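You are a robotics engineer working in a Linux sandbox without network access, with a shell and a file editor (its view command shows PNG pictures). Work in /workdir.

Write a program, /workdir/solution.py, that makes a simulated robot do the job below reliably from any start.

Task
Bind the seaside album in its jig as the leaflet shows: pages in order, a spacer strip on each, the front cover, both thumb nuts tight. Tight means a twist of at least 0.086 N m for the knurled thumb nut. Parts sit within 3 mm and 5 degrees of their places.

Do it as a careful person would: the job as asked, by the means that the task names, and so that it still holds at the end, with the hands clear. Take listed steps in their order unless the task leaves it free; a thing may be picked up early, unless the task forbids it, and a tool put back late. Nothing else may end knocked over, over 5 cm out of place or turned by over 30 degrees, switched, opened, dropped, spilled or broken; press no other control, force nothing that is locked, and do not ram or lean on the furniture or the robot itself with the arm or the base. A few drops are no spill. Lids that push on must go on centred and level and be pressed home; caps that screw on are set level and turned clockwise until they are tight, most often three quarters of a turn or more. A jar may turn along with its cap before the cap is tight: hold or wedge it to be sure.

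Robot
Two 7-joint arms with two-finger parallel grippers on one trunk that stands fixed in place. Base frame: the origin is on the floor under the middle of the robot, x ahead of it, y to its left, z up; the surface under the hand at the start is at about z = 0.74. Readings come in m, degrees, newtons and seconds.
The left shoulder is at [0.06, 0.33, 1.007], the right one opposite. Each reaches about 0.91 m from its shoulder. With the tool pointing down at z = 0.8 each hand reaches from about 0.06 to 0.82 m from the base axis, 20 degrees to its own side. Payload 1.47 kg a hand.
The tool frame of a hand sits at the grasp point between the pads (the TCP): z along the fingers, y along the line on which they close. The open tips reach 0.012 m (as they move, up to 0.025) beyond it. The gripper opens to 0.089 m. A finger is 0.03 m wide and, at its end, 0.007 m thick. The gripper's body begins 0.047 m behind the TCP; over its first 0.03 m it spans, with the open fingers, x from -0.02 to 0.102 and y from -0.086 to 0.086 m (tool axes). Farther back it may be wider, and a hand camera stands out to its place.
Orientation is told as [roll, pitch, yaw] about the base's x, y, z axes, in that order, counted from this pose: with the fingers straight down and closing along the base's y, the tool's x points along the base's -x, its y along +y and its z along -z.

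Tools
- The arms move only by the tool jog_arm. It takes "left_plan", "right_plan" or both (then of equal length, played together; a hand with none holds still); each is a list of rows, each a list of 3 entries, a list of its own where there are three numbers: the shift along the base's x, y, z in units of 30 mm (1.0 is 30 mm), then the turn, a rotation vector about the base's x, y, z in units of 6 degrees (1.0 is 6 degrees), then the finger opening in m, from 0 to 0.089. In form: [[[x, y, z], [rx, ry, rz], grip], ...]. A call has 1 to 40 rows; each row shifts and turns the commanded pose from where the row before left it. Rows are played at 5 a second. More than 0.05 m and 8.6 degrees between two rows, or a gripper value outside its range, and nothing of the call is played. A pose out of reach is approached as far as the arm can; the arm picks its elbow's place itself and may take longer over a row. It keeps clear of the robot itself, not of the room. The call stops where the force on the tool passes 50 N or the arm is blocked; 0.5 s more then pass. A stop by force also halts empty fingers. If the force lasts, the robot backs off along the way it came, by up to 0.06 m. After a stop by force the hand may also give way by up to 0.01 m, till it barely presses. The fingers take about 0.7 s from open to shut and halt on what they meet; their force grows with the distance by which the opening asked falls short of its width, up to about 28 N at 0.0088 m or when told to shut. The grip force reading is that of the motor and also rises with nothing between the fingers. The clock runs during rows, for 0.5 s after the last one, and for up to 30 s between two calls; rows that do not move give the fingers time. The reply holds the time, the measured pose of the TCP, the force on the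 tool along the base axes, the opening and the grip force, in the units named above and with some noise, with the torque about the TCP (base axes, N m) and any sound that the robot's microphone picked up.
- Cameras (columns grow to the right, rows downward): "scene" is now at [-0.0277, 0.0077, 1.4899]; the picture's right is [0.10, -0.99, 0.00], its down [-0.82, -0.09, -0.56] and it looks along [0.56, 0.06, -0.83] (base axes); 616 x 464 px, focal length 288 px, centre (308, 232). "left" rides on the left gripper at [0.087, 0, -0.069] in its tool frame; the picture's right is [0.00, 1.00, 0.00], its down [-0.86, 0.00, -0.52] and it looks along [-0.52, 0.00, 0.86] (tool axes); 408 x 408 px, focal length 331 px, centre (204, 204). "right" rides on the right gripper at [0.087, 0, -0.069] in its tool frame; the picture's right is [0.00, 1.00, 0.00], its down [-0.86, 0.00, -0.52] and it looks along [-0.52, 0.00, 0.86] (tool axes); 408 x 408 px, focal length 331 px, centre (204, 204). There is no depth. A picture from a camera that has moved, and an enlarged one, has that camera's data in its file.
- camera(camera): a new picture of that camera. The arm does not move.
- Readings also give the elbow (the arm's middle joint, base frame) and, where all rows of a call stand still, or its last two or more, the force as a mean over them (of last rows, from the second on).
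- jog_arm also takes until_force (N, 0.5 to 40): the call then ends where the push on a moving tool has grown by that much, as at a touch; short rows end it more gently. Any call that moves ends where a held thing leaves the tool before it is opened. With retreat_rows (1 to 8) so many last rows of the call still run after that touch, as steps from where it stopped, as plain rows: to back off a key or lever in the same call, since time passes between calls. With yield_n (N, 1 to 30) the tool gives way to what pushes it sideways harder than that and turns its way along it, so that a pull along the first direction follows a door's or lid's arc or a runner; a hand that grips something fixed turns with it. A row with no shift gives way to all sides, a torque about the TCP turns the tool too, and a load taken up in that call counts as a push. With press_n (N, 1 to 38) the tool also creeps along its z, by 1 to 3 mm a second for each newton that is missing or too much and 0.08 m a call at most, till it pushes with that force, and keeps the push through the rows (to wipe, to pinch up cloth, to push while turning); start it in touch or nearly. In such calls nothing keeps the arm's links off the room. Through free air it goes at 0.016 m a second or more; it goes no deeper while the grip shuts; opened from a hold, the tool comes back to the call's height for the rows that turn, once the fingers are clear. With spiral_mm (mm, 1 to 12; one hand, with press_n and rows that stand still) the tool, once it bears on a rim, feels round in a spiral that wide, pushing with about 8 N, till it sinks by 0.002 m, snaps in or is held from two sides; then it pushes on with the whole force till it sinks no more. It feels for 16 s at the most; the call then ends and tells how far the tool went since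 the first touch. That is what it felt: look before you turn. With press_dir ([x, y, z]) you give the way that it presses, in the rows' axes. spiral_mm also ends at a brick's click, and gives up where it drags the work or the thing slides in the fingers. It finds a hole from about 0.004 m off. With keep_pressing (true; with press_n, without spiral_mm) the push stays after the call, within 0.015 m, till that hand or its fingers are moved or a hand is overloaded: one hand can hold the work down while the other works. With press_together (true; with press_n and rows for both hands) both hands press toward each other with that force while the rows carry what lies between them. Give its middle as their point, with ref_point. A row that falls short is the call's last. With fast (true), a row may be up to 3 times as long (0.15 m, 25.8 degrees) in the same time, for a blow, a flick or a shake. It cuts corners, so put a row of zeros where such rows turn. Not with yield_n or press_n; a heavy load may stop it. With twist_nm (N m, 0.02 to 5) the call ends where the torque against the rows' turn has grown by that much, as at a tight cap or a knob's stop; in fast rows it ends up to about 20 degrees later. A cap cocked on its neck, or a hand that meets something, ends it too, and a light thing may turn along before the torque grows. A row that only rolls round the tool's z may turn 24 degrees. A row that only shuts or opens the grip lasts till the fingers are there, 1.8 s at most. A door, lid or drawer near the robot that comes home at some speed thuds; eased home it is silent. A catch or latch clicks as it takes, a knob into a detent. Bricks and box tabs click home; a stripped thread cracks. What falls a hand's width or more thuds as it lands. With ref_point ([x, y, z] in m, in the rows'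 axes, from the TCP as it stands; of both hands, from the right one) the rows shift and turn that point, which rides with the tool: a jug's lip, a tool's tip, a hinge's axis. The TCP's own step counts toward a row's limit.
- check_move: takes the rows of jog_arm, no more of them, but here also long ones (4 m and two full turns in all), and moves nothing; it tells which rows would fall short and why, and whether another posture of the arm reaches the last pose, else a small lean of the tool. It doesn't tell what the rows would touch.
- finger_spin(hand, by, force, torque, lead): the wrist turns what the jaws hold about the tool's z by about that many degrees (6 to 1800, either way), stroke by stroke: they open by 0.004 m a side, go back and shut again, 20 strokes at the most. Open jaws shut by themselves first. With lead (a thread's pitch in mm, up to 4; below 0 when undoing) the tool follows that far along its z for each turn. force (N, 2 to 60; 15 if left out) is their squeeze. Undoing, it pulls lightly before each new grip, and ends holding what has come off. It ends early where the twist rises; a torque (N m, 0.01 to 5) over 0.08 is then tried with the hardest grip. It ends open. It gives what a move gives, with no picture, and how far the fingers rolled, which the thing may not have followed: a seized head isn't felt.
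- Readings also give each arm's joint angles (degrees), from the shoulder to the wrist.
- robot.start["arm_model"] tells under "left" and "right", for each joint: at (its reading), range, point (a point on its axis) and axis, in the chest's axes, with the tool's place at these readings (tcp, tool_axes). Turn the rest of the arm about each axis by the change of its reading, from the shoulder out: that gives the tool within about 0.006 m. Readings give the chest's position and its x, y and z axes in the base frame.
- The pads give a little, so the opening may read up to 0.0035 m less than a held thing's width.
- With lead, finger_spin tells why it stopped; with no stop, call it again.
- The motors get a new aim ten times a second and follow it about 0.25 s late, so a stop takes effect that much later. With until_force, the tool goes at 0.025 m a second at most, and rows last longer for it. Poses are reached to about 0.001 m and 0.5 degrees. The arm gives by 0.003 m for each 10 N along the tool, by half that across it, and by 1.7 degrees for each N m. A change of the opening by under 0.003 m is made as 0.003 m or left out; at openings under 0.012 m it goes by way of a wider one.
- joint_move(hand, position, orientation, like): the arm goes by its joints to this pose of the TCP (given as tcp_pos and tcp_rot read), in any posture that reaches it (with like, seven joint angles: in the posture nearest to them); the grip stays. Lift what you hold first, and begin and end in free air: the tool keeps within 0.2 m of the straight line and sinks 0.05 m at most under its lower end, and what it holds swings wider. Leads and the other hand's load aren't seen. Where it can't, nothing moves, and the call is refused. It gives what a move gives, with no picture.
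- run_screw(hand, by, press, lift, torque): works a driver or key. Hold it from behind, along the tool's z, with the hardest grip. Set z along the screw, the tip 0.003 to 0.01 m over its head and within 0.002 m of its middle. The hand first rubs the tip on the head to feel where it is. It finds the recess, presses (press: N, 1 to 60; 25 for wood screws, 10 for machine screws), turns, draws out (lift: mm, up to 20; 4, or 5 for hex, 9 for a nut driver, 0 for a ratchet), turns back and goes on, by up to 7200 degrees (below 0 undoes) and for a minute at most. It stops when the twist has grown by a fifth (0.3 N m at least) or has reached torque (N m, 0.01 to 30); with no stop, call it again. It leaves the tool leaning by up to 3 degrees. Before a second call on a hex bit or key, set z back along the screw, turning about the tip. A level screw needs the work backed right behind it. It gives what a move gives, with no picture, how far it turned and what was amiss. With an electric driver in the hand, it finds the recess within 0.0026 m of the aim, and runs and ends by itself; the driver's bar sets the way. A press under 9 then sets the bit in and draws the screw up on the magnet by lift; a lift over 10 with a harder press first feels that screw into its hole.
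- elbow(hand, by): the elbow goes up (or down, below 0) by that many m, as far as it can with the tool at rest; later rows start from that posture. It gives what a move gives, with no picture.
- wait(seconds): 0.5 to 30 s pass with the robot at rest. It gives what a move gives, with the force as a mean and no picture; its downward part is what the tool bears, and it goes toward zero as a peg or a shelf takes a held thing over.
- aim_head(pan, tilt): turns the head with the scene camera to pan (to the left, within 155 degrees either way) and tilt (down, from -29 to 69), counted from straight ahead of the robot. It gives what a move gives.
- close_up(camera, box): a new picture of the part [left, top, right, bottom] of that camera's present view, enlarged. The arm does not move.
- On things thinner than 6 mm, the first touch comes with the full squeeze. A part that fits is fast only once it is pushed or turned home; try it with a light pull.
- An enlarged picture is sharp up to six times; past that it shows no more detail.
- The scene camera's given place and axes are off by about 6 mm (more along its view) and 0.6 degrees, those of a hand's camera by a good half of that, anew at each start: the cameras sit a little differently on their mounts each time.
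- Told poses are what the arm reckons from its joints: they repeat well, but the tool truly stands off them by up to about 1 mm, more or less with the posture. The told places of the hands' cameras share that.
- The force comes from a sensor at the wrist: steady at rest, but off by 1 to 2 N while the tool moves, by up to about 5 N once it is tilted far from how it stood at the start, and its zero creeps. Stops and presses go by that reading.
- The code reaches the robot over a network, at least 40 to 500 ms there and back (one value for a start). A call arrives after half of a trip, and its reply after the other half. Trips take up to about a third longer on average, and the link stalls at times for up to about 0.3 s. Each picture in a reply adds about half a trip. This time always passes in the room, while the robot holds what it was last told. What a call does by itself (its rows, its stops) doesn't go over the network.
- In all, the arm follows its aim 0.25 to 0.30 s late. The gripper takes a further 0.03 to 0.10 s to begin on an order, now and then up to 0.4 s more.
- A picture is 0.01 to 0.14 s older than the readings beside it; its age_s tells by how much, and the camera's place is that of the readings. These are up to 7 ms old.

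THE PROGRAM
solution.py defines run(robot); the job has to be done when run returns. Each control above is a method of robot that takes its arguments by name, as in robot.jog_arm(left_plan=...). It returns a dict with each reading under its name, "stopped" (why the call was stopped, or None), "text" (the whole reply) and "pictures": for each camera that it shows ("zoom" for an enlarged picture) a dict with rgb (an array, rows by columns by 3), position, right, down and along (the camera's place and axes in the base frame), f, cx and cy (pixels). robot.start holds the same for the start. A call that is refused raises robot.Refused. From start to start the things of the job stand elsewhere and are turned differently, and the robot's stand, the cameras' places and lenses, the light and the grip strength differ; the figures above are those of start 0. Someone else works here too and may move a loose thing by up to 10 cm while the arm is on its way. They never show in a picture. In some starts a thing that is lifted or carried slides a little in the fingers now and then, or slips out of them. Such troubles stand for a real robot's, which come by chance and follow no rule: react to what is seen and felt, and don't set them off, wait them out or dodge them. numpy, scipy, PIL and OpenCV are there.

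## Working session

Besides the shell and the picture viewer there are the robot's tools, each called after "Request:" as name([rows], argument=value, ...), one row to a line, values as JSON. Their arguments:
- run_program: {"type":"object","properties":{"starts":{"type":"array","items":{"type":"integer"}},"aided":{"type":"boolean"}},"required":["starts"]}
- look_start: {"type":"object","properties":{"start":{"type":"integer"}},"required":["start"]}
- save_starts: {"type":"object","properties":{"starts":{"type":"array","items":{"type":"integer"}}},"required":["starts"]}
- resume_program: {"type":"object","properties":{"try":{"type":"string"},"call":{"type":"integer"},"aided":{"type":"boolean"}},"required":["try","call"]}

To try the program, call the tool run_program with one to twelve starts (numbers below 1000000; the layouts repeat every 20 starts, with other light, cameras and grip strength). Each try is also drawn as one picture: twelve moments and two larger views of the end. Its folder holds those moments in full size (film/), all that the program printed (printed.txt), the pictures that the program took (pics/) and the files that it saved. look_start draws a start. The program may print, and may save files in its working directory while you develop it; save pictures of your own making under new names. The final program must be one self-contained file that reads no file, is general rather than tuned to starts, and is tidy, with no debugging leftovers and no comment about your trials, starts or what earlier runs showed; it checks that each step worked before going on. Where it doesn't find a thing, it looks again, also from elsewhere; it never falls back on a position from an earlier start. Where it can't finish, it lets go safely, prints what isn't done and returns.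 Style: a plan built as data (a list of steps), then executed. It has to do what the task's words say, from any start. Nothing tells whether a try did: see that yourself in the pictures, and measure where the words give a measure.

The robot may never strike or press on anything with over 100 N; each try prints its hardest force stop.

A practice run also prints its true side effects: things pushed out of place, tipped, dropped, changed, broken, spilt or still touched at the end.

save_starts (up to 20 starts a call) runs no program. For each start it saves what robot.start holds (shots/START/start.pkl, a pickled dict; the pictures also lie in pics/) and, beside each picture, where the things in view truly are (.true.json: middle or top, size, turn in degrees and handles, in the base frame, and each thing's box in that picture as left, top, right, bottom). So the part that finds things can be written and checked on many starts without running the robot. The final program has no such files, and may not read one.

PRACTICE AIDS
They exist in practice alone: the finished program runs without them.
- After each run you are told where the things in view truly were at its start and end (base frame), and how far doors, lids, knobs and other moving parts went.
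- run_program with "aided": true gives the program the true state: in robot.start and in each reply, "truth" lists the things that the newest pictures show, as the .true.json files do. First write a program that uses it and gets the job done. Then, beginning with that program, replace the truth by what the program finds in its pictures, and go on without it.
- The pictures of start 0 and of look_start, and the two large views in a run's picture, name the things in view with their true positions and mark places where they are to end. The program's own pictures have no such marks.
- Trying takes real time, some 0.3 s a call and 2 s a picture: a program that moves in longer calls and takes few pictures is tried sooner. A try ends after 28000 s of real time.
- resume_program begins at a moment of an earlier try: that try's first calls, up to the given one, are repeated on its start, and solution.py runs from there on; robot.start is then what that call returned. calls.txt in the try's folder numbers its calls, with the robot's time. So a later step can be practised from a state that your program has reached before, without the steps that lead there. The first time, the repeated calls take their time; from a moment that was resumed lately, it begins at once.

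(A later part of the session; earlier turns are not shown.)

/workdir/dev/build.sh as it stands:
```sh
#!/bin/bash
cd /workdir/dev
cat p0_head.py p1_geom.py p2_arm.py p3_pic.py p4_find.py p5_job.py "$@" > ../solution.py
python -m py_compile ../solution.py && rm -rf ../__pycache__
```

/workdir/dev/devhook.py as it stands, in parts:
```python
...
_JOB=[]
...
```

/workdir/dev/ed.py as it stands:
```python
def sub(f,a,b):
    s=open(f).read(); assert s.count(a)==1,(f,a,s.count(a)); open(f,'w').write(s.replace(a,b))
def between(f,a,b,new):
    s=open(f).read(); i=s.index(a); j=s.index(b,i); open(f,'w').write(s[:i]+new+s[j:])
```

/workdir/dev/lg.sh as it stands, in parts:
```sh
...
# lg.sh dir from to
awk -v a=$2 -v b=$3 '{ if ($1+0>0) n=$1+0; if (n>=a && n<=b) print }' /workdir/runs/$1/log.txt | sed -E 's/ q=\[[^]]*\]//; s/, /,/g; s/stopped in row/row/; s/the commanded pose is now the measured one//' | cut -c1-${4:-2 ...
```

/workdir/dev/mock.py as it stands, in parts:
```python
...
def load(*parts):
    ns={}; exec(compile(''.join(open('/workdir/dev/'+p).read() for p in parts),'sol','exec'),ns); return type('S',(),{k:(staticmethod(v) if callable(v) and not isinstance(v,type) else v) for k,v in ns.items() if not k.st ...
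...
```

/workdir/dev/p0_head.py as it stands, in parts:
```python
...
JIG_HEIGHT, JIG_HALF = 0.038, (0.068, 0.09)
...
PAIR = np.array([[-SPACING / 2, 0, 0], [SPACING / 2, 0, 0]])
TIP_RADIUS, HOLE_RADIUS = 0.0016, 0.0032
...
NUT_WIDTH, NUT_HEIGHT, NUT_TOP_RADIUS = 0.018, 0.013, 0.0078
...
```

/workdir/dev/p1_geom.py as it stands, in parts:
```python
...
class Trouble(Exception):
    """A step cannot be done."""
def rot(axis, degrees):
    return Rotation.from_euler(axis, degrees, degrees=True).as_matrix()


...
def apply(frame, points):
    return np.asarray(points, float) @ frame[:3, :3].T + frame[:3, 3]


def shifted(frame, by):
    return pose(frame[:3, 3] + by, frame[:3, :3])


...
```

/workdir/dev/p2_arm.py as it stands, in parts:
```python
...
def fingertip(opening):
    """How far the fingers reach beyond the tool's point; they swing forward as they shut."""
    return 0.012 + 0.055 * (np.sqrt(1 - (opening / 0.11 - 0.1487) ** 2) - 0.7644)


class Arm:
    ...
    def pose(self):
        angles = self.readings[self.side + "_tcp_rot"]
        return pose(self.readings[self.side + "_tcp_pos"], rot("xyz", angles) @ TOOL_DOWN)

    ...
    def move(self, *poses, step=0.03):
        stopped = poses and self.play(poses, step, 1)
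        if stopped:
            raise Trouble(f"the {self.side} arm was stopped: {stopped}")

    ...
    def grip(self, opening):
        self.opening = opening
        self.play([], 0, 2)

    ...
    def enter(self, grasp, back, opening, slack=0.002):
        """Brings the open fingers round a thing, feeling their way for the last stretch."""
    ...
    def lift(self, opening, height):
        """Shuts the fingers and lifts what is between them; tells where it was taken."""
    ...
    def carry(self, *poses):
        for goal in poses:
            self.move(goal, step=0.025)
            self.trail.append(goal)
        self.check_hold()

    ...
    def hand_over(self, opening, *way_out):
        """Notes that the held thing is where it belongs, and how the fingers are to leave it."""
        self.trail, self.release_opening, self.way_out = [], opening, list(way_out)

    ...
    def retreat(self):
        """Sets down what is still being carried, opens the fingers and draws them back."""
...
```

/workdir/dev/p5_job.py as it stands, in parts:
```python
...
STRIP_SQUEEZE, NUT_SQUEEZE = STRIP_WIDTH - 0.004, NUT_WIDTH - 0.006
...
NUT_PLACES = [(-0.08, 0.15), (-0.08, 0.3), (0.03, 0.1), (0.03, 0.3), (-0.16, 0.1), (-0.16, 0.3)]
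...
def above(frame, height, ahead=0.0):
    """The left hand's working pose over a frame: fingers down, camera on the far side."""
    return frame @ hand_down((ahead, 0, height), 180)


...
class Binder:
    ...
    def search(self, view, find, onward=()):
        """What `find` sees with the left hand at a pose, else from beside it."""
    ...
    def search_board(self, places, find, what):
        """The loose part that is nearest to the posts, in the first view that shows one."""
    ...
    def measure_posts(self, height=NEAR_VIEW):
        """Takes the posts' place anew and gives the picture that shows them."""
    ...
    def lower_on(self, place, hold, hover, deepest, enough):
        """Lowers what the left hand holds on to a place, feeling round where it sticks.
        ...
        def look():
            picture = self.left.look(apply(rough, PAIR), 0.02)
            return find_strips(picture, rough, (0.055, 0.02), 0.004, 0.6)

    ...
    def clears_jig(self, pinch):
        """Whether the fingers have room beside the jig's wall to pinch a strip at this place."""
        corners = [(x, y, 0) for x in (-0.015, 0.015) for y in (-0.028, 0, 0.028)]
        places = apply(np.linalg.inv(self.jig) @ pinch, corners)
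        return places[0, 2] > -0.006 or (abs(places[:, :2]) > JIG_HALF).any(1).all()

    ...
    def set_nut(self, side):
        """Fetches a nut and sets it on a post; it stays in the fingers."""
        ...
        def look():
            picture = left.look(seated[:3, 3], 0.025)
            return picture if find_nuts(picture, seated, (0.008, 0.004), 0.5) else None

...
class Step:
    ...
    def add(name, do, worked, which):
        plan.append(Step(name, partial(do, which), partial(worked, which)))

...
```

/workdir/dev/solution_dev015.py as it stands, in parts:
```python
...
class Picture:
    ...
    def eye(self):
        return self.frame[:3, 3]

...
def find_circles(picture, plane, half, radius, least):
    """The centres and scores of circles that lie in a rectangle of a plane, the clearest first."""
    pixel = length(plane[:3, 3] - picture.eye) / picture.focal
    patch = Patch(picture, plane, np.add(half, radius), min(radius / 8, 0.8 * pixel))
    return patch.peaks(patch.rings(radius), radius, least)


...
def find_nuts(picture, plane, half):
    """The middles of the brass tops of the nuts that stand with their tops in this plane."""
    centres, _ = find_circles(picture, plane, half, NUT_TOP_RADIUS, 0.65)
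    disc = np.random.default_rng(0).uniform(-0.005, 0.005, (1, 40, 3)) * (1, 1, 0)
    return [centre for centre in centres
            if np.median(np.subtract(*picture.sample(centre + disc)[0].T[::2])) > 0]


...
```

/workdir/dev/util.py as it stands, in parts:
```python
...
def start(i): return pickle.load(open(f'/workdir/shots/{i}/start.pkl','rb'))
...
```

Request:
run_program(starts=[5006,5002,5011,5016])

```text
start 5006: the program ran to its end; ended at 1253 s after 580 calls; force stops 0; side effects: none; picture: runs/051_start5006/film.png
truly, at the start (base frame, m): whale album page middle [0.4, -0.14, 0.825], turned 90.0 degrees; spacer strip middle [0.42, 0.22, 0.762], turned -90.0 degrees; seahorse album page middle [0.4, -0.052, 0.825], turned 90.0 degrees; spacer strip middle [0.42, 0.272, 0.762], turned -90.0 degrees; octopus album page middle [0.4, -0.184, 0.825], turned 90.0 degrees; spacer strip middle [0.42, 0.324, 0.762], turned -90.0 degrees; compass album page middle [0.4, -0.096, 0.825], turned 90.0 degrees; spacer strip middle [0.42, 0.376, 0.762], turned -90.0 degrees; album front cover middle [0.4, -0.231, 0.828], turned -3.0 degrees; knurled thumb nut middle [0.295, 0.24, 0.755], turned 90.0 degrees; knurled thumb nut middle [0.295, 0.32, 0.755], turned 90.0 degrees; album back cover middle [0.4, 0.08, 0.792], turned -90.0 degrees; album project board middle [0.38, 0.08, 0.76], turned -90.0 degrees; album leaflet middle [0.661, 0.046, 0.873], turned -88.0 degrees
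truly, at the end (base frame, m): whale album page middle [0.411, 0.109, 0.784], turned -86.0 degrees; spacer strip middle [0.407, 0.176, 0.788], turned -85.0 degrees; seahorse album page middle [0.412, 0.109, 0.789], turned -85.0 degrees; spacer strip middle [0.407, 0.176, 0.793], turned -85.0 degrees; octopus album page middle [0.412, 0.11, 0.793], turned -85.0 degrees; album front cover middle [0.414, 0.109, 0.802], turned -84.0 degrees; knurled thumb nut middle [0.388, 0.176, 0.755], turned 90.0 degrees; knurled thumb nut middle [0.441, 0.126, 0.811], turned -66.0 degrees; cotton cloth middle [0.548, 0.619, 0.759], its own corners [[0.619, 0.731, 0.755], [0.523, 0.695, 0.741], [0.414, 0.687, 0.741], [0.594, 0.513, 0.741]], 31% lying open; album back cover middle [0.412, 0.109, 0.796], turned -85.0 degrees; album project board middle [0.387, 0.072, 0.76], turned -91.0 degrees
! no tips
! dropped strip 3 at y 66
strip 3: the part has left the fingers
! dropped strip 4 at y 70
strip 4: the part has left the fingers
a strip has fallen before the rails: pushing it clear of them
a strip has fallen before the rails: pushing it clear of them
! dropped screwing on the far nut [-0.0204  0.1032  0.0809]
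screwing on the far nut: the part has left the fingers
screwing on the far nut: the fingers do not go round the part
screwing on the far nut: the fingers do not go round the part
screwing on the far nut: the fingers do not go round the part
screwing on the far nut: the fingers do not go round the part
screwing on the far nut: the fingers do not go round the part
Not done: screwing on the far nut, screwing on the near nut, tightening the far nut, tightening the near nut, taking the hands away
cpu 26.7

start 5002: the program ran to its end; ended at 1422 s after 666 calls; force stops 0; side effects: none; picture: runs/051_start5002/film.png
truly, at the start (base frame, m): whale album page middle [0.5, -0.24, 0.825], turned 90.0 degrees; spacer strip middle [0.52, 0.12, 0.762], turned -90.0 degrees; seahorse album page middle [0.5, -0.152, 0.825], turned 90.0 degrees; spacer strip middle [0.52, 0.172, 0.762], turned -90.0 degrees; octopus album page middle [0.5, -0.284, 0.825], turned 90.0 degrees; spacer strip middle [0.52, 0.224, 0.762], turned -90.0 degrees; compass album page middle [0.5, -0.196, 0.825], turned 90.0 degrees; spacer strip middle [0.52, 0.276, 0.762], turned -90.0 degrees; album front cover middle [0.5, -0.329, 0.828], turned 90.0 degrees; knurled thumb nut middle [0.381, 0.148, 0.755], turned -85.0 degrees; knurled thumb nut middle [0.395, 0.231, 0.755], turned -111.0 degrees; album back cover middle [0.5, -0.02, 0.792], turned -90.0 degrees; album project board middle [0.48, -0.02, 0.76], turned -90.0 degrees
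truly, at the end (base frame, m): whale album page middle [0.498, -0.02, 0.78], turned -91.0 degrees; spacer strip middle [0.501, 0.046, 0.781], turned -90.0 degrees; seahorse album page middle [0.499, -0.02, 0.785], turned -91.0 degrees; spacer strip middle [0.499, 0.046, 0.786], turned -89.0 degrees; octopus album page middle [0.499, -0.02, 0.79], turned -91.0 degrees; album front cover middle [0.5, -0.02, 0.799], turned -90.0 degrees; knurled thumb nut middle [0.535, 0.046, 0.807], turned -83.0 degrees; knurled thumb nut middle [0.465, 0.046, 0.807], turned -115.0 degrees; cotton cloth middle [0.648, 0.519, 0.759], its own corners [[0.719, 0.631, 0.755], [0.623, 0.595, 0.741], [0.514, 0.587, 0.741], [0.694, 0.413, 0.741]], 31% lying open; album back cover middle [0.5, -0.02, 0.792], turned -90.0 degrees; album project board middle [0.48, -0.02, 0.76], turned -90.0 degrees
! no tips
! dropped strip 3 at y 103
strip 3: the part has left the fingers
a strip has fallen before the rails: pushing it clear of them
a strip has fallen before the rails: pushing it clear of them
! dropped strip 4 at y 70
strip 4: the part has left the fingers
a strip has fallen before the rails: pushing it clear of them
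a strip has fallen before the rails: pushing it clear of them
! rubbing 0.0031999999999999806
! dropped screwing on the far nut [0.0197 0.0761 0.0795]
screwing on the far nut: the part has left the fingers
! dropped screwing on the near nut [-0.0819  0.186   0.0835]
screwing on the near nut: the part has left the fingers
! twist [-0.01 -0.02 -0.01 -0.02 -0.01] [0.   0.07 0.13 0.14] 0.139
! twist [-0.02 -0.02 -0.01 -0.01 -0.01] [0.   0.18 0.22] 0.204
The album is bound; its nuts bore twists of 0.204 and 0.139 N m.
cpu 25.4

start 5011: the program ran to its end; ended at 881 s after 569 calls; force stops 0; side effects: none; picture: runs/051_start5011/film.png
truly, at the start (base frame, m): whale album page middle [0.55, -0.09, 0.825], turned 90.0 degrees; spacer strip middle [0.57, 0.27, 0.762], turned -90.0 degrees; seahorse album page middle [0.55, -0.002, 0.825], turned 90.0 degrees; spacer strip middle [0.57, 0.322, 0.762], turned -90.0 degrees; octopus album page middle [0.55, -0.134, 0.825], turned 90.0 degrees; spacer strip middle [0.57, 0.374, 0.762], turned -90.0 degrees; compass album page middle [0.55, -0.046, 0.825], turned 90.0 degrees; spacer strip middle [0.57, 0.426, 0.762], turned -90.0 degrees; album front cover middle [0.55, -0.179, 0.828], turned 90.0 degrees; knurled thumb nut middle [0.429, 0.297, 0.755], turned 91.0 degrees; knurled thumb nut middle [0.445, 0.37, 0.755], turned 90.0 degrees; album back cover middle [0.55, 0.13, 0.792], turned -90.0 degrees; album project board middle [0.53, 0.13, 0.76], turned -90.0 degrees
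truly, at the end (base frame, m): whale album page middle [0.549, 0.13, 0.78], turned -91.0 degrees; spacer strip middle [0.551, 0.197, 0.781], turned -90.0 degrees; seahorse album page middle [0.551, 0.131, 0.785], turned -90.0 degrees; spacer strip middle [0.551, 0.197, 0.786], turned -90.0 degrees; octopus album page middle [0.55, 0.131, 0.79], turned -90.0 degrees; spacer strip middle [0.55, 0.197, 0.791], turned 90.0 degrees; spacer strip middle [0.55, 0.196, 0.796], turned -90.0 degrees; album front cover middle [0.551, 0.13, 0.798], turned -90.0 degrees; knurled thumb nut middle [0.47, 0.274, 0.758], turned 18.0 degrees; knurled thumb nut middle [0.445, 0.37, 0.755], turned 90.0 degrees; cotton cloth middle [0.698, 0.669, 0.759], its own corners [[0.769, 0.781, 0.755], [0.673, 0.745, 0.741], [0.564, 0.737, 0.741], [0.744, 0.563, 0.741]], 31% lying open; album back cover middle [0.551, 0.131, 0.792], turned -90.0 degrees; album project board middle [0.53, 0.13, 0.76], turned -90.0 degrees
! no tips
! dropped strip 3 at y 94
strip 3: the part has left the fingers
a strip has fallen before the rails: pushing it clear of them
a strip has fallen before the rails: pushing it clear of them
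a stray strip: the part does not come along
! dropped strip 4 at y 66
strip 4: the part has left the fingers
! rubbing 0.0029000000000000137
! dropped screwing on the far nut [-0.0663  0.1294  0.0842]
screwing on the far nut: the part has left the fingers
screwing on the far nut: the nut is no longer where it was
screwing on the far nut: the nut is no longer where it was
screwing on the far nut: the nut is no longer where it was
screwing on the far nut: the nut is no longer where it was
screwing on the far nut: the nut is no longer where it was
screwing on the far nut: the nut is no longer where it was
screwing on the far nut: the nut is no longer where it was
Not done: screwing on the far nut, screwing on the near nut, tightening the far nut, tightening the near nut, taking the hands away
cpu 32.0

start 5016: the program ran to its end; ended at 1644 s after 673 calls; force stops 0; side effects: none; picture: runs/051_start5016/film.png
truly, at the start (base frame, m): whale album page middle [0.45, -0.24, 0.825], turned 90.0 degrees; spacer strip middle [0.47, 0.12, 0.762], turned -90.0 degrees; seahorse album page middle [0.45, -0.152, 0.825], turned 90.0 degrees; spacer strip middle [0.47, 0.172, 0.762], turned -90.0 degrees; octopus album page middle [0.45, -0.284, 0.825], turned 90.0 degrees; spacer strip middle [0.47, 0.224, 0.762], turned -90.0 degrees; compass album page middle [0.45, -0.196, 0.825], turned 90.0 degrees; spacer strip middle [0.47, 0.276, 0.762], turned -90.0 degrees; album front cover middle [0.45, -0.331, 0.828], turned -3.0 degrees; knurled thumb nut middle [0.345, 0.14, 0.755], turned 90.0 degrees; knurled thumb nut middle [0.345, 0.22, 0.755], turned 90.0 degrees; album leaflet middle [0.706, -0.005, 0.873], turned -91.0 degrees; album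 back cover middle [0.45, -0.02, 0.792], turned -90.0 degrees; album project board middle [0.43, -0.02, 0.76], turned -90.0 degrees
truly, at the end (base frame, m): whale album page middle [0.449, -0.02, 0.78], turned -91.0 degrees; spacer strip middle [0.45, 0.047, 0.781], turned -90.0 degrees; seahorse album page middle [0.449, -0.02, 0.785], turned -91.0 degrees; spacer strip middle [0.45, 0.047, 0.786], turned -90.0 degrees; octopus album page middle [0.448, -0.02, 0.79], turned -91.0 degrees; album front cover middle [0.451, -0.02, 0.799], turned -90.0 degrees; knurled thumb nut middle [0.485, 0.046, 0.807], turned 79.0 degrees; knurled thumb nut middle [0.415, 0.047, 0.807], turned 80.0 degrees; cotton cloth middle [0.598, 0.519, 0.759], its own corners [[0.669, 0.631, 0.755], [0.573, 0.595, 0.741], [0.464, 0.587, 0.741], [0.644, 0.413, 0.741]], 31% lying open; album back cover middle [0.45, -0.02, 0.792], turned -90.0 degrees; album project board middle [0.43, -0.02, 0.76], turned -90.0 degrees
! no tips
! dropped strip 3 at y 103
strip 3: the part has left the fingers
a strip has fallen before the rails: pushing it clear of them
a strip has fallen before the rails: pushing it clear of them
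! dropped strip 4 at y 94
strip 4: the part has left the fingers
a strip has fallen before the rails: pushing it clear of them
a strip has fallen before the rails: pushing it clear of them
! firmer 0.0009585685483829431
! rubbing 0.0024999999999999467
! dropped screwing on the far nut [-0.0985  0.1555  0.0861]
screwing on the far nut: the part has left the fingers
! dropped screwing on the near nut [-0.0795  0.1785  0.0835]
screwing on the near nut: the part has left the fingers
! twist [-0.03 -0.01 -0.02 -0.02 -0.03] [0.   0.2  0.15] 0.177
! twist [-0.02 -0.02 -0.02 -0.02 -0.02] [0.   0.14 0.15] 0.145
The album is bound; its nuts bore twists of 0.145 and 0.177 N m.
cpu 27.4
```

```bash
cd /workdir/dev; awk '/== screwing on the far/{c++} c>=1' ../runs/051_start5006/log.txt | sed -E 's/ q=\[[^]]*\]//; s/, /,/g; s/ T=[^ ]*//; s/stopped in row/row/' | grep -v "^[0-9]* \(camera\|close_up\)" | grep "STOP\|>>\|finger\|finge\|sound\|thud" | cut -c1-190 | head -70
```

```text
>> == screwing on the far nut 421
>> nut at [0.2958 0.2417 0.7619] [0.2957 0.2412 0.7619]
434 jog_a l t=754.6 p=[0.3809,0.1845,0.8588] r=[-0.2,-0.1,179.9] F=[0.0,0.2,0.1] w=0.0304 g=0.1   ['heard: thud']
>> ! dropped screwing on the far nut [-0.0204  0.1032  0.0809]
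>> screwing on the far nut: the part has left the fingers
>> == screwing on the far nut 445
>> nut at [0.3812 0.1864 0.7619] [0.3805 0.1855 0.7619]
453 jog_a l t=777.9 p=[0.381,0.1886,0.7942] r=[0.2,0.2,-179.9] F=[-0.5,6.8,4.1] w=0.0403 g=0.0 {'until_force': 3.5} STOP row 2 (left hand): touch 
>> screwing on the far nut: the fingers do not go round the part
>> == screwing on the far nut 462
>> nut at [0.381  0.1862 0.7619] [0.3805 0.1856 0.7619]
470 jog_a l t=795.9 p=[0.3808,0.1884,0.7944] r=[0.0,0.0,179.5] F=[-1.7,6.2,5.4] w=0.0397 g=0.1 {'until_force': 3.5} STOP row 2 (left hand): touch 
>> screwing on the far nut: the fingers do not go round the part
>> == screwing on the far nut 479
>> nut at [0.381  0.1864 0.7619] [0.3804 0.1853 0.7619]
487 jog_a l t=813.9 p=[0.381,0.1864,0.7933] r=[0.0,0.1,179.8] F=[-1.4,5.6,5.1] w=0.0406 g=0.0 {'until_force': 3.5} STOP row 3 (left hand): touch 
>> screwing on the far nut: the fingers do not go round the part
>> == screwing on the far nut 496
>> nut at [0.3812 0.1862 0.7619] [0.3805 0.1853 0.7619]
504 jog_a l t=832.1 p=[0.3808,0.1885,0.7938] r=[0.2,-0.2,-180.0] F=[-2.4,7.9,6.3] w=0.04 g=0.0 {'until_force': 3.5} STOP row 2 (left hand): touch 
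>> screwing on the far nut: the fingers do not go round the part
>> == screwing on the far nut 513
>> nut at [0.3895 0.1774 0.7619] [0.3887 0.1767 0.7619]
521 jog_a l t=850.2 p=[0.3907,0.1752,0.7988] r=[-0.6,0.1,179.8] F=[-0.4,0.6,-0.3] w=0.0474 g=17.5 {'until_force': 3.5} STOP row 2 (left hand): touch 
>> screwing on the far nut: the fingers do not go round the part
>> == screwing on the far nut 530
>> nut at [0.3061 0.3141 0.7619] [0.3058 0.3135 0.7619]
>> nut [-0.288   0.8995  0.    ] post []
547 jog_a l t=884.7 p=[0.4361,0.1466,0.8338] r=[-0.1,-0.1,179.8] F=[0.0,-0.5,0.3] w=0.0182 g=28.2 {'until_force': 3.5} STOP row 11 (left hand): touch 
>> lowered [-0.0008  0.0002  0.009 ] 0.004999999999999999 0.009999999999999998
548 finge l t=945.1 p=[0.4361,0.1477,0.8345] r=[0.8,-0.1,-1.0] F=[-0.3,-0.2,0.1] w=0.0285 g=0.0 {'by': 1080,'lead': 0.7,'torque': 0.129}  ['fingers rolled: 1080.0','strokes: 7']
549 finge l t=1012.4 p=[0.4357,0.1482,0.8371] r=[0.9,-0.9,-1.7] F=[-0.2,0.2,0.0] w=0.0269 g=0.1 {'by': 1080,'lead': 0.7,'torque': 0.129}  ['fingers rolled: 1080.0','strokes: 7']
550 finge l t=1080.0 p=[0.4348,0.1471,0.8389] r=[0.7,-1.1,15.9] F=[0.0,0.0,0.3] w=0.0275 g=0.0 {'by': 1080,'lead': 0.7,'torque': 0.129}  ['fingers rolled: 1080.0','strokes: 7']
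558 jog_a l t=1097.4 p=[0.4361,0.1472,0.8427] r=[0.1,0.3,179.9] F=[0.0,-0.3,0.9] w=0.0 g=22.5 {'until_force': 3} STOP row 11 (left hand): touch 
>> nut excess 0.0044999999999999485 [0.6843 1.3774 4.5   ]
>> == screwing on the far nut 561
567 finge l t=1169.2 p=[0.4364,0.1469,0.8377] r=[0.1,-0.5,-0.4] F=[-0.3,-0.2,0.3] w=0.0282 g=0.1 {'by': 1080,'lead': 0.7,'torque': 0.129}  ['fingers rolled: 1080.0','strokes: 7']
568 finge l t=1238.1 p=[0.434,0.1466,0.8417] r=[0.2,0.2,179.5] F=[0.1,-0.3,0.1] w=0.0 g=22.8 {'by': 1080,'lead': 0.7,'torque': 0.129} STOP the grip shut on nothing ['fingers rolled: 900.0','
>> Not done: screwing on the far nut,screwing on the near nut,tightening the far nut,tightening the near nut,taking the hands away
>> cpu 26.7
```

View /workdir/runs/051_start5006/film.png

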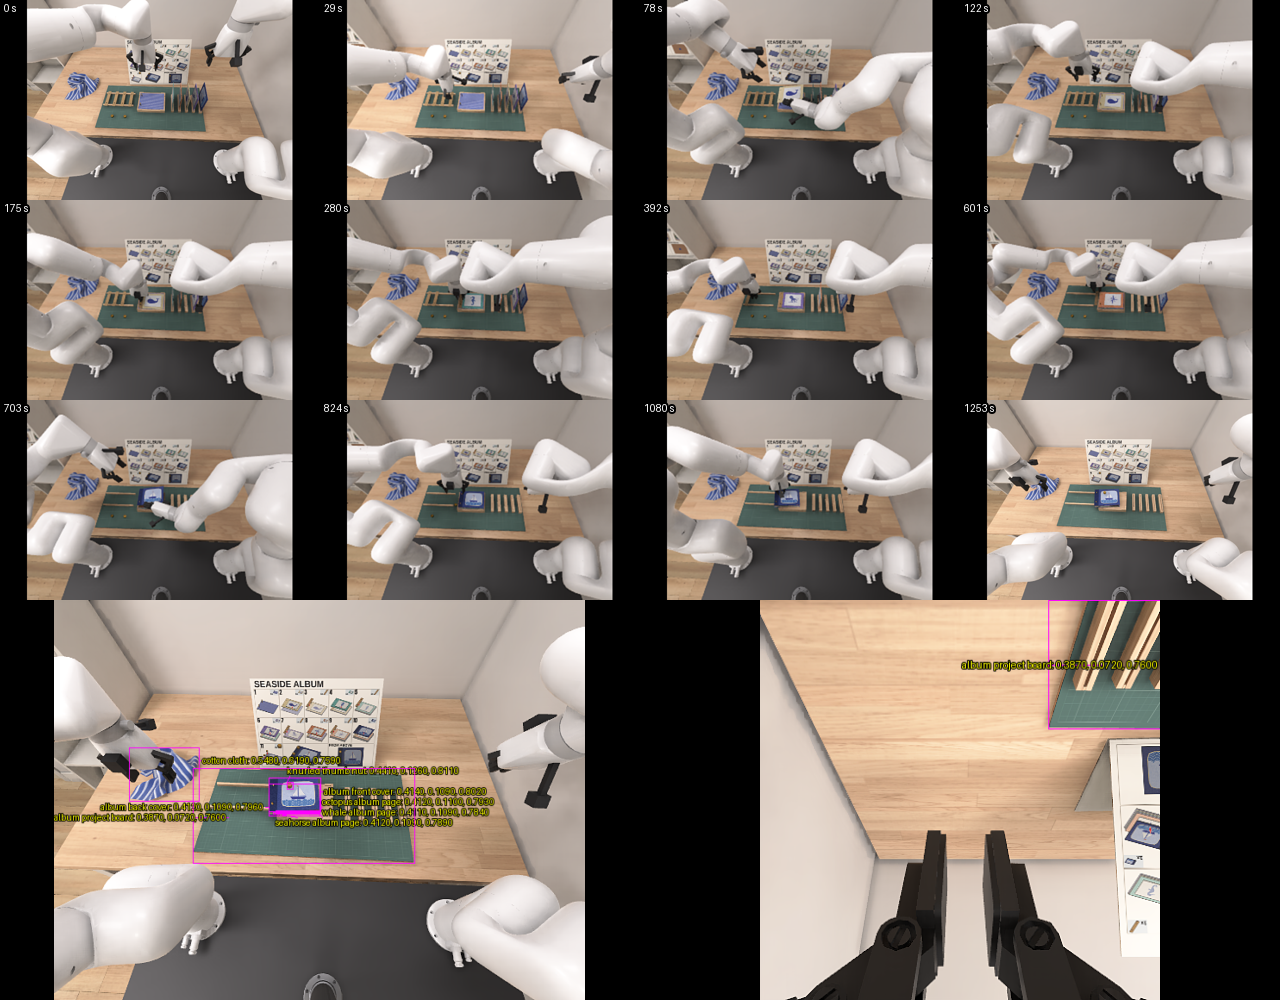

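```bash
cd /workdir/runs; grep -h "^>> nut \[" 0[23][0-9]_*/log.txt 051*/log.txt | sed -E 's/.*post //' | awk '{ if ($0=="[]") e++; n++ } END{print n, e}'; grep -H "^>> nut \[" 0[23][0-9]_*/log.txt 051*/log.txt | grep "post \[\]" | cut -c1-120;  grep -h "^>> nut \[" 03[0-9]_*/log.txt 051*/log.txt | cut -c1-100 | head -40
```

```text
57 1
051_start5006/log.txt:>> nut [-0.288   0.8995  0.    ] post []
>> nut [-0.2275 -0.9378  0.0025] post [[-0.3246  1.3754  0.    ]]
>> nut [-0.2952  0.0077 -0.    ] post [[-1.1105 -0.0309  0.    ]]
>> nut [-0.2429  1.3556 -0.0019] post [[0.343  0.0293 0.    ]]
>> nut [-0.929  0.955  0.   ] post [[-0.6732 -0.4071  0.    ]]
>> nut [-0.6098 -0.1036  0.    ] post [[0.0528 1.5001 0.    ]]
>> nut [-0.3168  0.2215  0.    ] post [[-0.7993 -0.1677  0.    ]]
>> nut [-0.1411  1.0573 -0.0018] post [[ 0.1869 -0.0209  0.    ]]
>> nut [-0.0237  0.7544 -0.0001] post [[-1.1482 -0.4776  0.    ]]
>> nut [-0.2166 -1.1656  0.0047] post [[-0.4104  1.0181  0.    ]]
>> nut [ 0.1908 -1.3161 -0.0029] post [[-1.0341  0.4412  0.    ]]
>> nut [0.0102 0.8906 0.0046] post [[-0.2162  0.5394  0.    ]]
>> nut [-0.046   0.7322 -0.0011] post [[-1.2781 -0.0192  0.    ]]
>> nut [ 0.0301 -0.6143  0.001 ] post [[0.5341 0.023  0.    ]]
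>> nut [ 0.3004  0.1683 -0.0008] post [[-0.3328 -0.1287  0.    ]]
>> nut [0.0424 0.4624 0.0031] post [[0.6529 0.7087 0.    ]]
>> nut [-0.067   0.5601 -0.0001] post [[0.8657 0.2988 0.    ]]
>> nut [-0.417   1.1989  0.0021] post [[-0.2206  0.4219  0.    ]]
>> nut [ 0.0649  1.1425 -0.002 ] post [[-0.4411  0.332   0.    ]]
>> nut [ 0.1236 -0.031   0.0002] post [[0.5325 0.3468 0.    ]]
>> nut [ 0.5287  0.1669 -0.0009] post [[0.1363 0.5055 0.    ]]
>> nut [-0.3478  1.1091  0.0042] post [[-0.1852  0.7606  0.    ]]
>> nut [-0.0922  0.7091  0.0012] post [[-0.8587 -0.6135  0.    ]]
>> nut [ 0.7449 -0.1098 -0.0041] post [[0.7142 1.5814 0.    ]]
>> nut [ 0.8046 -0.5886 -0.002 ] post [[-0.5942 -0.0066  0.    ]]
>> nut [-0.288   0.8995  0.    ] post []
>> nut [-0.1049 -0.3541  0.0016] post [[-0.0084 -0.966   0.    ]]
>> nut [-0.3838  0.5834  0.    ] post [[-1.1485 -1.0952  0.    ]]
```

```bash
cd /workdir/dev; python3 - <<E
from ed import *
between('p5_job.py','    def set_nut(self','    def nut_is_down','''    def set_nut(self, side):
        """Fetches a nut and sets it on a post; it stays in the fingers."""
        left, post = self.left, self.posts @ pose(PAIR[side])
        rough = self.search_board(NUT_PLACES, self.loose_nuts, "nut")
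        if not self.clears_jig(rough, 0.055):
            rough = rough @ pose(axes=rot("z", -90))
        hold = above(np.eye(4), fingertip(NUT_WIDTH) - 0.01)
        nuts = self.search(above(rough, 0.07),
                           lambda: find_nuts(left.look(rough[:3, 3], 0.025), rough, (0.015, 0.015)),
                           onward=[rough @ hold, above(rough, 0.1), above(post, 0.02)])
        if not nuts:
            raise Trouble("the nut is no longer where it was")
        if not self.clears_jig(nuts[0], 0.055):
            raise Trouble("there is no room for the fingers beside the nut")
        print("nut at", rough[:3, 3], nuts[0][:3, 3])
        left.enter(nuts[0] @ hold, 0.045, 0.04)
        hold = np.linalg.inv(nuts[0]) @ left.lift(NUT_SQUEEZE, post[2, 3] + 0.04 - rough[2, 3])
        left.carry(post @ pose((0, 0, NUT_HEIGHT + 0.018)) @ hold)
        expected = left.pose @ np.linalg.inv(hold)
        picture = left.look([expected[:3, 3], post[:3, 3]], 0.015)
        nuts = find_nuts(picture, expected, (0.012, 0.003), 0.5)
        tips, _ = find_circles(picture, post, (0.003, 0.003), TIP_RADIUS, 0.55)
        if not nuts or not len(tips):
            left.retreat()
            self.measure_posts()
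            raise Trouble("the nut does not show over the post's tip")
        print("nut", (nuts[0][:3, 3] - expected[:3, 3]) * 1000, "post", (tips - post[:3, 3]) * 1000)
        self.lower_on(pose(tips[0], post[:3, :3]), np.linalg.inv(nuts[0]) @ left.pose,
                      NUT_HEIGHT + 0.003, NUT_HEIGHT - 0.008, NUT_HEIGHT - 0.003)
        left.hand_over(0.034, shifted(left.aim, (0, 0, 0.06)))

''')
between('p5_job.py','    def clears_jig(self','    def return_strip','''    def clears_jig(self, pinch, span=0.028):
        """Whether fingers that reach so far to either side have room beside the jig's wall."""
        outline = [(x, y, 0) for x in (-0.015, 0.015) for y in (-span, 0, span)]
        places = apply(np.linalg.inv(self.jig) @ pinch, outline)
        return places[0, 2] > -0.006 or (abs(places[:, :2]) > JIG_HALF).any(1).all()

''')
E
cat > h_dropnut.py <<'E'

_carry3=Arm.carry; _done3=set(); _step=['']
_p3=print
def print(*a,**k):
    if a[0]=='==': _step[0]=a[1]
    _p3(*a,**k)
def _c3(s,*poses):
    if s.side=='left' and _step[0].startswith('screwing') and _step[0] not in _done3:
        _done3.add(_step[0]); seed=int(abs(s.robot.start['left_tcp_pos'][0])*1e4)
        spots=[(-.01,.108),(.025,.128),(-.05,.115),(-.088,.05),(0,.02)]
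        f=spots[np.random.default_rng(seed).permutation(5)[len(_done3)]]
        p=apply(_JOB[0].jig,(*f,.062)); s.move(pose((*p[:2],s.aim[2,3]),s.aim[:3,:3]),pose(p,s.aim[:3,:3])); o=s.opening; s.grip(.03); s.grip(o)
        print('! dropped',_step[0],f)
    _carry3(s,*poses)
Arm.carry=_c3
E
./build.sh devhook.py h_dropnut.py; grep -h "^>> nut at" ../runs/036*/log.txt ../runs/051*/log.txt | wc -l; python3 - <<E
import pickle,glob,re,numpy as np
for d in sorted(glob.glob('/workdir/runs/03[2-6]_*')):
    try: s=pickle.load(open(sorted(glob.glob(d+'/s*.pkl'))[-1],'rb'))
    except Exception: continue
    out=[]
    for l in open(d+'/log.txt'):
        if l.startswith('>> nut at'):
            v=np.array(re.findall(r'-?\d+\.\d*',l),float)[3:6]; out.append(((v-s['jig'][:3,3])[:2]*1e3).round().astype(int).tolist())
    if out: print(d[-13:],out)
E
```

```text
38
036_start3004 [[-105, 161], [-105, 241]]
036_start3007 [[-105, 160], [-106, 250]]
036_start3015 [[-91, 146], [-105, 240]]
036_start3018 [[-105, 160], [-105, 240]]
036_start4000 [[-105, 161], [-105, 241]]
036_start4001 [[-105, 160], [-106, 240]]
036_start4002 [[-118, 168], [-104, 251]]
036_start4005 [[-105, 160], [-106, 232]]
036_start4009 [[-106, 160], [-112, 250]]
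036_start4011 [[-121, 167], [-105, 240]]
036_start4013 [[-105, 160], [-108, 257]]
```

Request:
run_program(starts=[5008,5014,5015])

```text
start 5008: the program ran to its end; ended at 1134 s after 521 calls; force stops 0; side effects: none; picture: runs/052_start5008/film.png
truly, at the start (base frame, m): whale album page middle [0.4, -0.14, 0.825], turned 90.0 degrees; spacer strip middle [0.42, 0.22, 0.762], turned -90.0 degrees; seahorse album page middle [0.4, -0.052, 0.825], turned 90.0 degrees; spacer strip middle [0.42, 0.272, 0.762], turned -90.0 degrees; octopus album page middle [0.4, -0.184, 0.825], turned 90.0 degrees; spacer strip middle [0.42, 0.324, 0.762], turned -90.0 degrees; compass album page middle [0.4, -0.096, 0.825], turned 90.0 degrees; spacer strip middle [0.42, 0.376, 0.762], turned -90.0 degrees; album front cover middle [0.4, -0.229, 0.828], turned 90.0 degrees; knurled thumb nut middle [0.282, 0.246, 0.755], turned 63.0 degrees; album back cover middle [0.4, 0.08, 0.792], turned -90.0 degrees; album project board middle [0.38, 0.08, 0.76], turned -90.0 degrees; album leaflet middle [0.664, 0.079, 0.873], turned -91.0 degrees
truly, at the end (base frame, m): whale album page middle [0.398, 0.08, 0.78], turned -91.0 degrees; spacer strip middle [0.401, 0.146, 0.781], turned -90.0 degrees; seahorse album page middle [0.399, 0.08, 0.785], turned -92.0 degrees; spacer strip middle [0.401, 0.147, 0.786], turned -90.0 degrees; octopus album page middle [0.4, 0.08, 0.79], turned -90.0 degrees; album front cover middle [0.399, 0.08, 0.799], turned -91.0 degrees; knurled thumb nut middle [0.435, 0.146, 0.807], turned 72.0 degrees; knurled thumb nut middle [0.365, 0.147, 0.807], turned 82.0 degrees; cotton cloth middle [0.548, 0.619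, 0.759], its own corners [[0.619, 0.731, 0.755], [0.523, 0.695, 0.741], [0.414, 0.687, 0.741], [0.594, 0.513, 0.741]], 31% lying open; album back cover middle [0.4, 0.08, 0.792], turned -90.0 degrees; album project board middle [0.38, 0.08, 0.76], turned -90.0 degrees
! dropped screwing on the far nut (-0.088, 0.05)
screwing on the far nut: the part has left the fingers
! dropped screwing on the near nut (0, 0.02)
screwing on the near nut: the part has left the fingers
! twist [0.   0.01 0.01 0.   0.01] [0.   0.16 0.15] 0.159
! twist [0.01 0.01 0.01 0.01 0.01] [ 0.    0.04  0.03  0.   -0.01  0.1   0.1   0.19] 0.145
The album is bound; its nuts bore twists of 0.145 and 0.159 N m.
cpu 21.1

start 5014: the program ran to its end; ended at 1046 s after 609 calls; force stops 0; side effects: none; picture: runs/052_start5014/film.png
truly, at the start (base frame, m): whale album page middle [0.5, -0.19, 0.825], turned 90.0 degrees; spacer strip middle [0.52, 0.17, 0.762], turned -90.0 degrees; seahorse album page middle [0.5, -0.102, 0.825], turned 90.0 degrees; spacer strip middle [0.52, 0.222, 0.762], turned -90.0 degrees; octopus album page middle [0.5, -0.234, 0.825], turned 90.0 degrees; spacer strip middle [0.52, 0.274, 0.762], turned -90.0 degrees; compass album page middle [0.5, -0.146, 0.825], turned 90.0 degrees; spacer strip middle [0.52, 0.326, 0.762], turned -90.0 degrees; album front cover middle [0.5, -0.279, 0.828], turned 90.0 degrees; knurled thumb nut middle [0.424, 0.181, 0.755], turned -49.0 degrees; knurled thumb nut middle [0.409, 0.269, 0.755], turned -134.0 degrees; album back cover middle [0.5, 0.03, 0.792], turned -90.0 degrees; album project board middle [0.48, 0.03, 0.76], turned -90.0 degrees
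truly, at the end (base frame, m): whale album page middle [0.499, 0.03, 0.78], turned -90.0 degrees; seahorse album page middle [0.499, 0.03, 0.785], turned -90.0 degrees; octopus album page middle [0.501, 0.031, 0.79], turned -90.0 degrees; spacer strip middle [0.5, 0.096, 0.791], turned -90.0 degrees; compass album page middle [0.501, 0.03, 0.795], turned -90.0 degrees; spacer strip middle [0.5, 0.096, 0.796], turned -89.0 degrees; album front cover middle [0.501, 0.031, 0.799], turned -89.0 degrees; knurled thumb nut middle [0.414, 0.061, 0.758], turned 11.0 degrees; knurled thumb nut middle [0.534, 0.097, 0.807], turned -129.0 degrees; cotton cloth middle [0.648, 0.569, 0.759], its own corners [[0.719, 0.681, 0.755], [0.623, 0.645, 0.741], [0.514, 0.637, 0.741], [0.694, 0.463, 0.741]], 31% lying open; album back cover middle [0.5, 0.03, 0.792], turned -90.0 degrees; album project board middle [0.48, 0.03, 0.76], turned -90.0 degrees
! rubbing 0.0041999999999999815
! dropped screwing on the far nut (-0.088, 0.05)
screwing on the far nut: the part has left the fingers
screwing on the near nut: no nut is in sight
screwing on the near nut: no nut is in sight
screwing on the near nut: no nut is in sight
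screwing on the near nut: the nut is no longer where it was
screwing on the near nut: the nut is no longer where it was
screwing on the near nut: no nut is in sight
screwing on the near nut: no nut is in sight
screwing on the near nut: no nut is in sight
Not done: screwing on the near nut, tightening the far nut, tightening the near nut, taking the hands away
cpu 33.7

start 5015: the program ran to its end; ended at 1010 s after 534 calls; force stops 0; side effects: none; picture: runs/052_start5015/film.png
truly, at the start (base frame, m): whale album page middle [0.65, -0.19, 0.825], turned 90.0 degrees; spacer strip middle [0.67, 0.17, 0.762], turned -90.0 degrees; seahorse album page middle [0.65, -0.102, 0.825], turned 90.0 degrees; spacer strip middle [0.67, 0.222, 0.762], turned -90.0 degrees; octopus album page middle [0.65, -0.234, 0.825], turned 90.0 degrees; spacer strip middle [0.67, 0.274, 0.762], turned -90.0 degrees; compass album page middle [0.65, -0.146, 0.825], turned 90.0 degrees; spacer strip middle [0.67, 0.326, 0.762], turned -90.0 degrees; album front cover middle [0.65, -0.279, 0.828], turned 90.0 degrees; knurled thumb nut middle [0.559, 0.175, 0.755], turned -103.0 degrees; knurled thumb nut middle [0.545, 0.27, 0.755], turned 90.0 degrees; album back cover middle [0.65, 0.03, 0.792], turned -90.0 degrees; album project board middle [0.63, 0.03, 0.76], turned -90.0 degrees
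truly, at the end (base frame, m): whale album page middle [0.651, 0.03, 0.78], turned -91.0 degrees; spacer strip middle [0.652, 0.096, 0.781], turned -89.0 degrees; seahorse album page middle [0.651, 0.03, 0.785], turned -91.0 degrees; spacer strip middle [0.652, 0.097, 0.786], turned -90.0 degrees; octopus album page middle [0.652, 0.03, 0.79], turned -90.0 degrees; spacer strip middle [0.652, 0.097, 0.796], turned -90.0 degrees; album front cover middle [0.654, 0.03, 0.799], turned -89.0 degrees; knurled thumb nut middle [0.687, 0.096, 0.807], turned -19.0 degrees; knurled thumb nut middle [0.669, 0.141, 0.758], turned 122.0 degrees; cotton cloth middle [0.798, 0.569, 0.759], its own corners [[0.869, 0.681, 0.755], [0.773, 0.645, 0.741], [0.664, 0.637, 0.741], [0.844, 0.463, 0.741]], 31% lying open; album back cover middle [0.652, 0.03, 0.792], turned -90.0 degrees; album project board middle [0.632, 0.03, 0.76], turned -90.0 degrees
! dropped screwing on the far nut (-0.01, 0.108)
screwing on the far nut: the part has left the fingers
! dropped screwing on the near nut (0.025, 0.128)
screwing on the near nut: the part has left the fingers
screwing on the near nut: the nut is no longer where it was
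screwing on the near nut: the nut is no longer where it was
screwing on the near nut: the nut is no longer where it was
screwing on the near nut: the nut is no longer where it was
screwing on the near nut: the nut is no longer where it was
screwing on the near nut: the nut is no longer where it was
screwing on the near nut: the nut is no longer where it was
Not done: screwing on the near nut, tightening the far nut, tightening the near nut, taking the hands away
cpu 26.1
```

```bash
cd /workdir/dev; cat > h_leaf.py <<'E'

Binder.scene_pictures_real=Binder.scene_pictures
def _sp(s): return s.scene_pictures_real() if s.jig is None else iter(())
Binder.scene_pictures=_sp
_rl=Binder.read_leaflet
def _rl2(s):
    _rl(s); print('! order',s.order and [c.name for c in s.order])
Binder.read_leaflet=_rl2
LAST='reading the leaflet'
E
./build.sh devhook.py h_leaf.py
```

```text
(no output)
```

Request:
run_program(starts=[5001,5010,5012])

```text
start 5001: the program ran to its end; ended at 18 s after 6 calls; force stops 0; side effects: none; picture: runs/053_start5001/film.png
truly, at the start (base frame, m): whale album page middle [0.4, -0.24, 0.825], turned 90.0 degrees; spacer strip middle [0.42, 0.12, 0.762], turned -90.0 degrees; seahorse album page middle [0.4, -0.152, 0.825], turned 90.0 degrees; spacer strip middle [0.42, 0.172, 0.762], turned -90.0 degrees; octopus album page middle [0.4, -0.284, 0.825], turned 90.0 degrees; spacer strip middle [0.42, 0.224, 0.762], turned -90.0 degrees; compass album page middle [0.4, -0.196, 0.825], turned 90.0 degrees; spacer strip middle [0.42, 0.276, 0.762], turned -90.0 degrees; album front cover middle [0.4, -0.331, 0.828], turned -3.0 degrees; knurled thumb nut middle [0.295, 0.14, 0.755], turned 90.0 degrees; knurled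 thumb nut middle [0.295, 0.22, 0.755], turned 90.0 degrees; album back cover middle [0.4, -0.02, 0.792], turned -90.0 degrees; album project board middle [0.38, -0.02, 0.76], turned -90.0 degrees; album leaflet middle [0.655, -0.036, 0.873], turned -89.0 degrees
truly, at the end (base frame, m): whale album page middle [0.4, -0.24, 0.825], turned 90.0 degrees; spacer strip middle [0.42, 0.12, 0.762], turned -90.0 degrees; seahorse album page middle [0.4, -0.152, 0.825], turned 90.0 degrees; spacer strip middle [0.42, 0.172, 0.762], turned -90.0 degrees; octopus album page middle [0.4, -0.284, 0.825], turned 90.0 degrees; spacer strip middle [0.42, 0.224, 0.762], turned -90.0 degrees; compass album page middle [0.4, -0.196, 0.825], turned 90.0 degrees; spacer strip middle [0.42, 0.276, 0.762], turned -90.0 degrees; album front cover middle [0.4, -0.331, 0.828], turned -3.0 degrees; knurled thumb nut middle [0.295, 0.14, 0.755], turned 90.0 degrees; knurled thumb nut middle [0.295, 0.22, 0.755], turned 90.0 degrees; album back cover middle [0.4, -0.02, 0.792], turned -90.0 degrees; album project board middle [0.38, -0.02, 0.76], turned -90.0 degrees; album leaflet middle [0.655, -0.036, 0.873], turned -89.0 degrees
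! order ['whale page', 'seahorse page', 'octopus page', 'compass page']
The album is bound; its nuts bore twists of 0.000 and 0.000 N m.
cpu 0.8

start 5010: the program ran to its end; ended at 18 s after 8 calls; force stops 0; side effects: none; picture: runs/053_start5010/film.png
truly, at the start (base frame, m): whale album page middle [0.65, -0.19, 0.825], turned 90.0 degrees; spacer strip middle [0.67, 0.17, 0.762], turned -90.0 degrees; seahorse album page middle [0.65, -0.102, 0.825], turned 90.0 degrees; spacer strip middle [0.67, 0.222, 0.762], turned -90.0 degrees; octopus album page middle [0.65, -0.234, 0.825], turned 90.0 degrees; spacer strip middle [0.67, 0.274, 0.762], turned -90.0 degrees; compass album page middle [0.65, -0.146, 0.825], turned 90.0 degrees; spacer strip middle [0.67, 0.326, 0.762], turned -90.0 degrees; album front cover middle [0.65, -0.279, 0.828], turned 90.0 degrees; album back cover middle [0.65, 0.03, 0.792], turned -90.0 degrees; album project board middle [0.63, 0.03, 0.76], turned -90.0 degrees
truly, at the end (base frame, m): whale album page middle [0.65, -0.19, 0.825], turned 90.0 degrees; spacer strip middle [0.67, 0.17, 0.762], turned -90.0 degrees; seahorse album page middle [0.65, -0.102, 0.825], turned 90.0 degrees; spacer strip middle [0.67, 0.222, 0.762], turned -90.0 degrees; octopus album page middle [0.65, -0.234, 0.825], turned 90.0 degrees; spacer strip middle [0.67, 0.274, 0.762], turned -90.0 degrees; compass album page middle [0.65, -0.146, 0.825], turned 90.0 degrees; spacer strip middle [0.67, 0.326, 0.762], turned -90.0 degrees; album front cover middle [0.65, -0.279, 0.828], turned 90.0 degrees; album back cover middle [0.65, 0.03, 0.792], turned -90.0 degrees; album project board middle [0.63, 0.03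, 0.76], turned -90.0 degrees; album leaflet middle [0.911, 0.02, 0.873], turned -90.0 degrees
! order ['whale page', 'seahorse page', 'octopus page', 'compass page']
The album is bound; its nuts bore twists of 0.000 and 0.000 N m.
cpu 0.8

start 5012: the program ran to its end; ended at 14 s after 6 calls; force stops 0; side effects: none; picture: runs/053_start5012/film.png
truly, at the start (base frame, m): whale album page middle [0.55, -0.09, 0.825], turned 90.0 degrees; spacer strip middle [0.57, 0.27, 0.762], turned -90.0 degrees; seahorse album page middle [0.55, -0.002, 0.825], turned 90.0 degrees; spacer strip middle [0.57, 0.322, 0.762], turned -90.0 degrees; octopus album page middle [0.55, -0.134, 0.825], turned 90.0 degrees; spacer strip middle [0.57, 0.374, 0.762], turned -90.0 degrees; compass album page middle [0.55, -0.046, 0.825], turned 90.0 degrees; spacer strip middle [0.57, 0.426, 0.762], turned -90.0 degrees; album front cover middle [0.55, -0.181, 0.828], turned -3.0 degrees; knurled thumb nut middle [0.445, 0.29, 0.755], turned 90.0 degrees; knurled thumb nut middle [0.461, 0.381, 0.755], turned -115.0 degrees; album back cover middle [0.55, 0.13, 0.792], turned -90.0 degrees; album project board middle [0.53, 0.13, 0.76], turned -90.0 degrees; album leaflet middle [0.811, 0.093, 0.873], turned -92.0 degrees
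truly, at the end (base frame, m): whale album page middle [0.55, -0.09, 0.825], turned 90.0 degrees; spacer strip middle [0.57, 0.27, 0.762], turned -90.0 degrees; seahorse album page middle [0.55, -0.002, 0.825], turned 90.0 degrees; spacer strip middle [0.57, 0.322, 0.762], turned -90.0 degrees; octopus album page middle [0.55, -0.134, 0.825], turned 90.0 degrees; spacer strip middle [0.57, 0.374, 0.762], turned -90.0 degrees; compass album page middle [0.55, -0.046, 0.825], turned 90.0 degrees; spacer strip middle [0.57, 0.426, 0.762], turned -90.0 degrees; album front cover middle [0.55, -0.181, 0.828], turned -3.0 degrees; knurled thumb nut middle [0.445, 0.29, 0.755], turned 90.0 degrees; knurled thumb nut middle [0.461, 0.381, 0.755], turned -115.0 degrees; album back cover middle [0.55, 0.13, 0.792], turned -90.0 degrees; album project board middle [0.53, 0.13, 0.76], turned -90.0 degrees; album leaflet middle [0.811, 0.093, 0.873], turned -92.0 degrees
! order ['whale page', 'seahorse page', 'octopus page', 'compass page']
The album is bound; its nuts bore twists of 0.000 and 0.000 N m.
cpu 0.8
```

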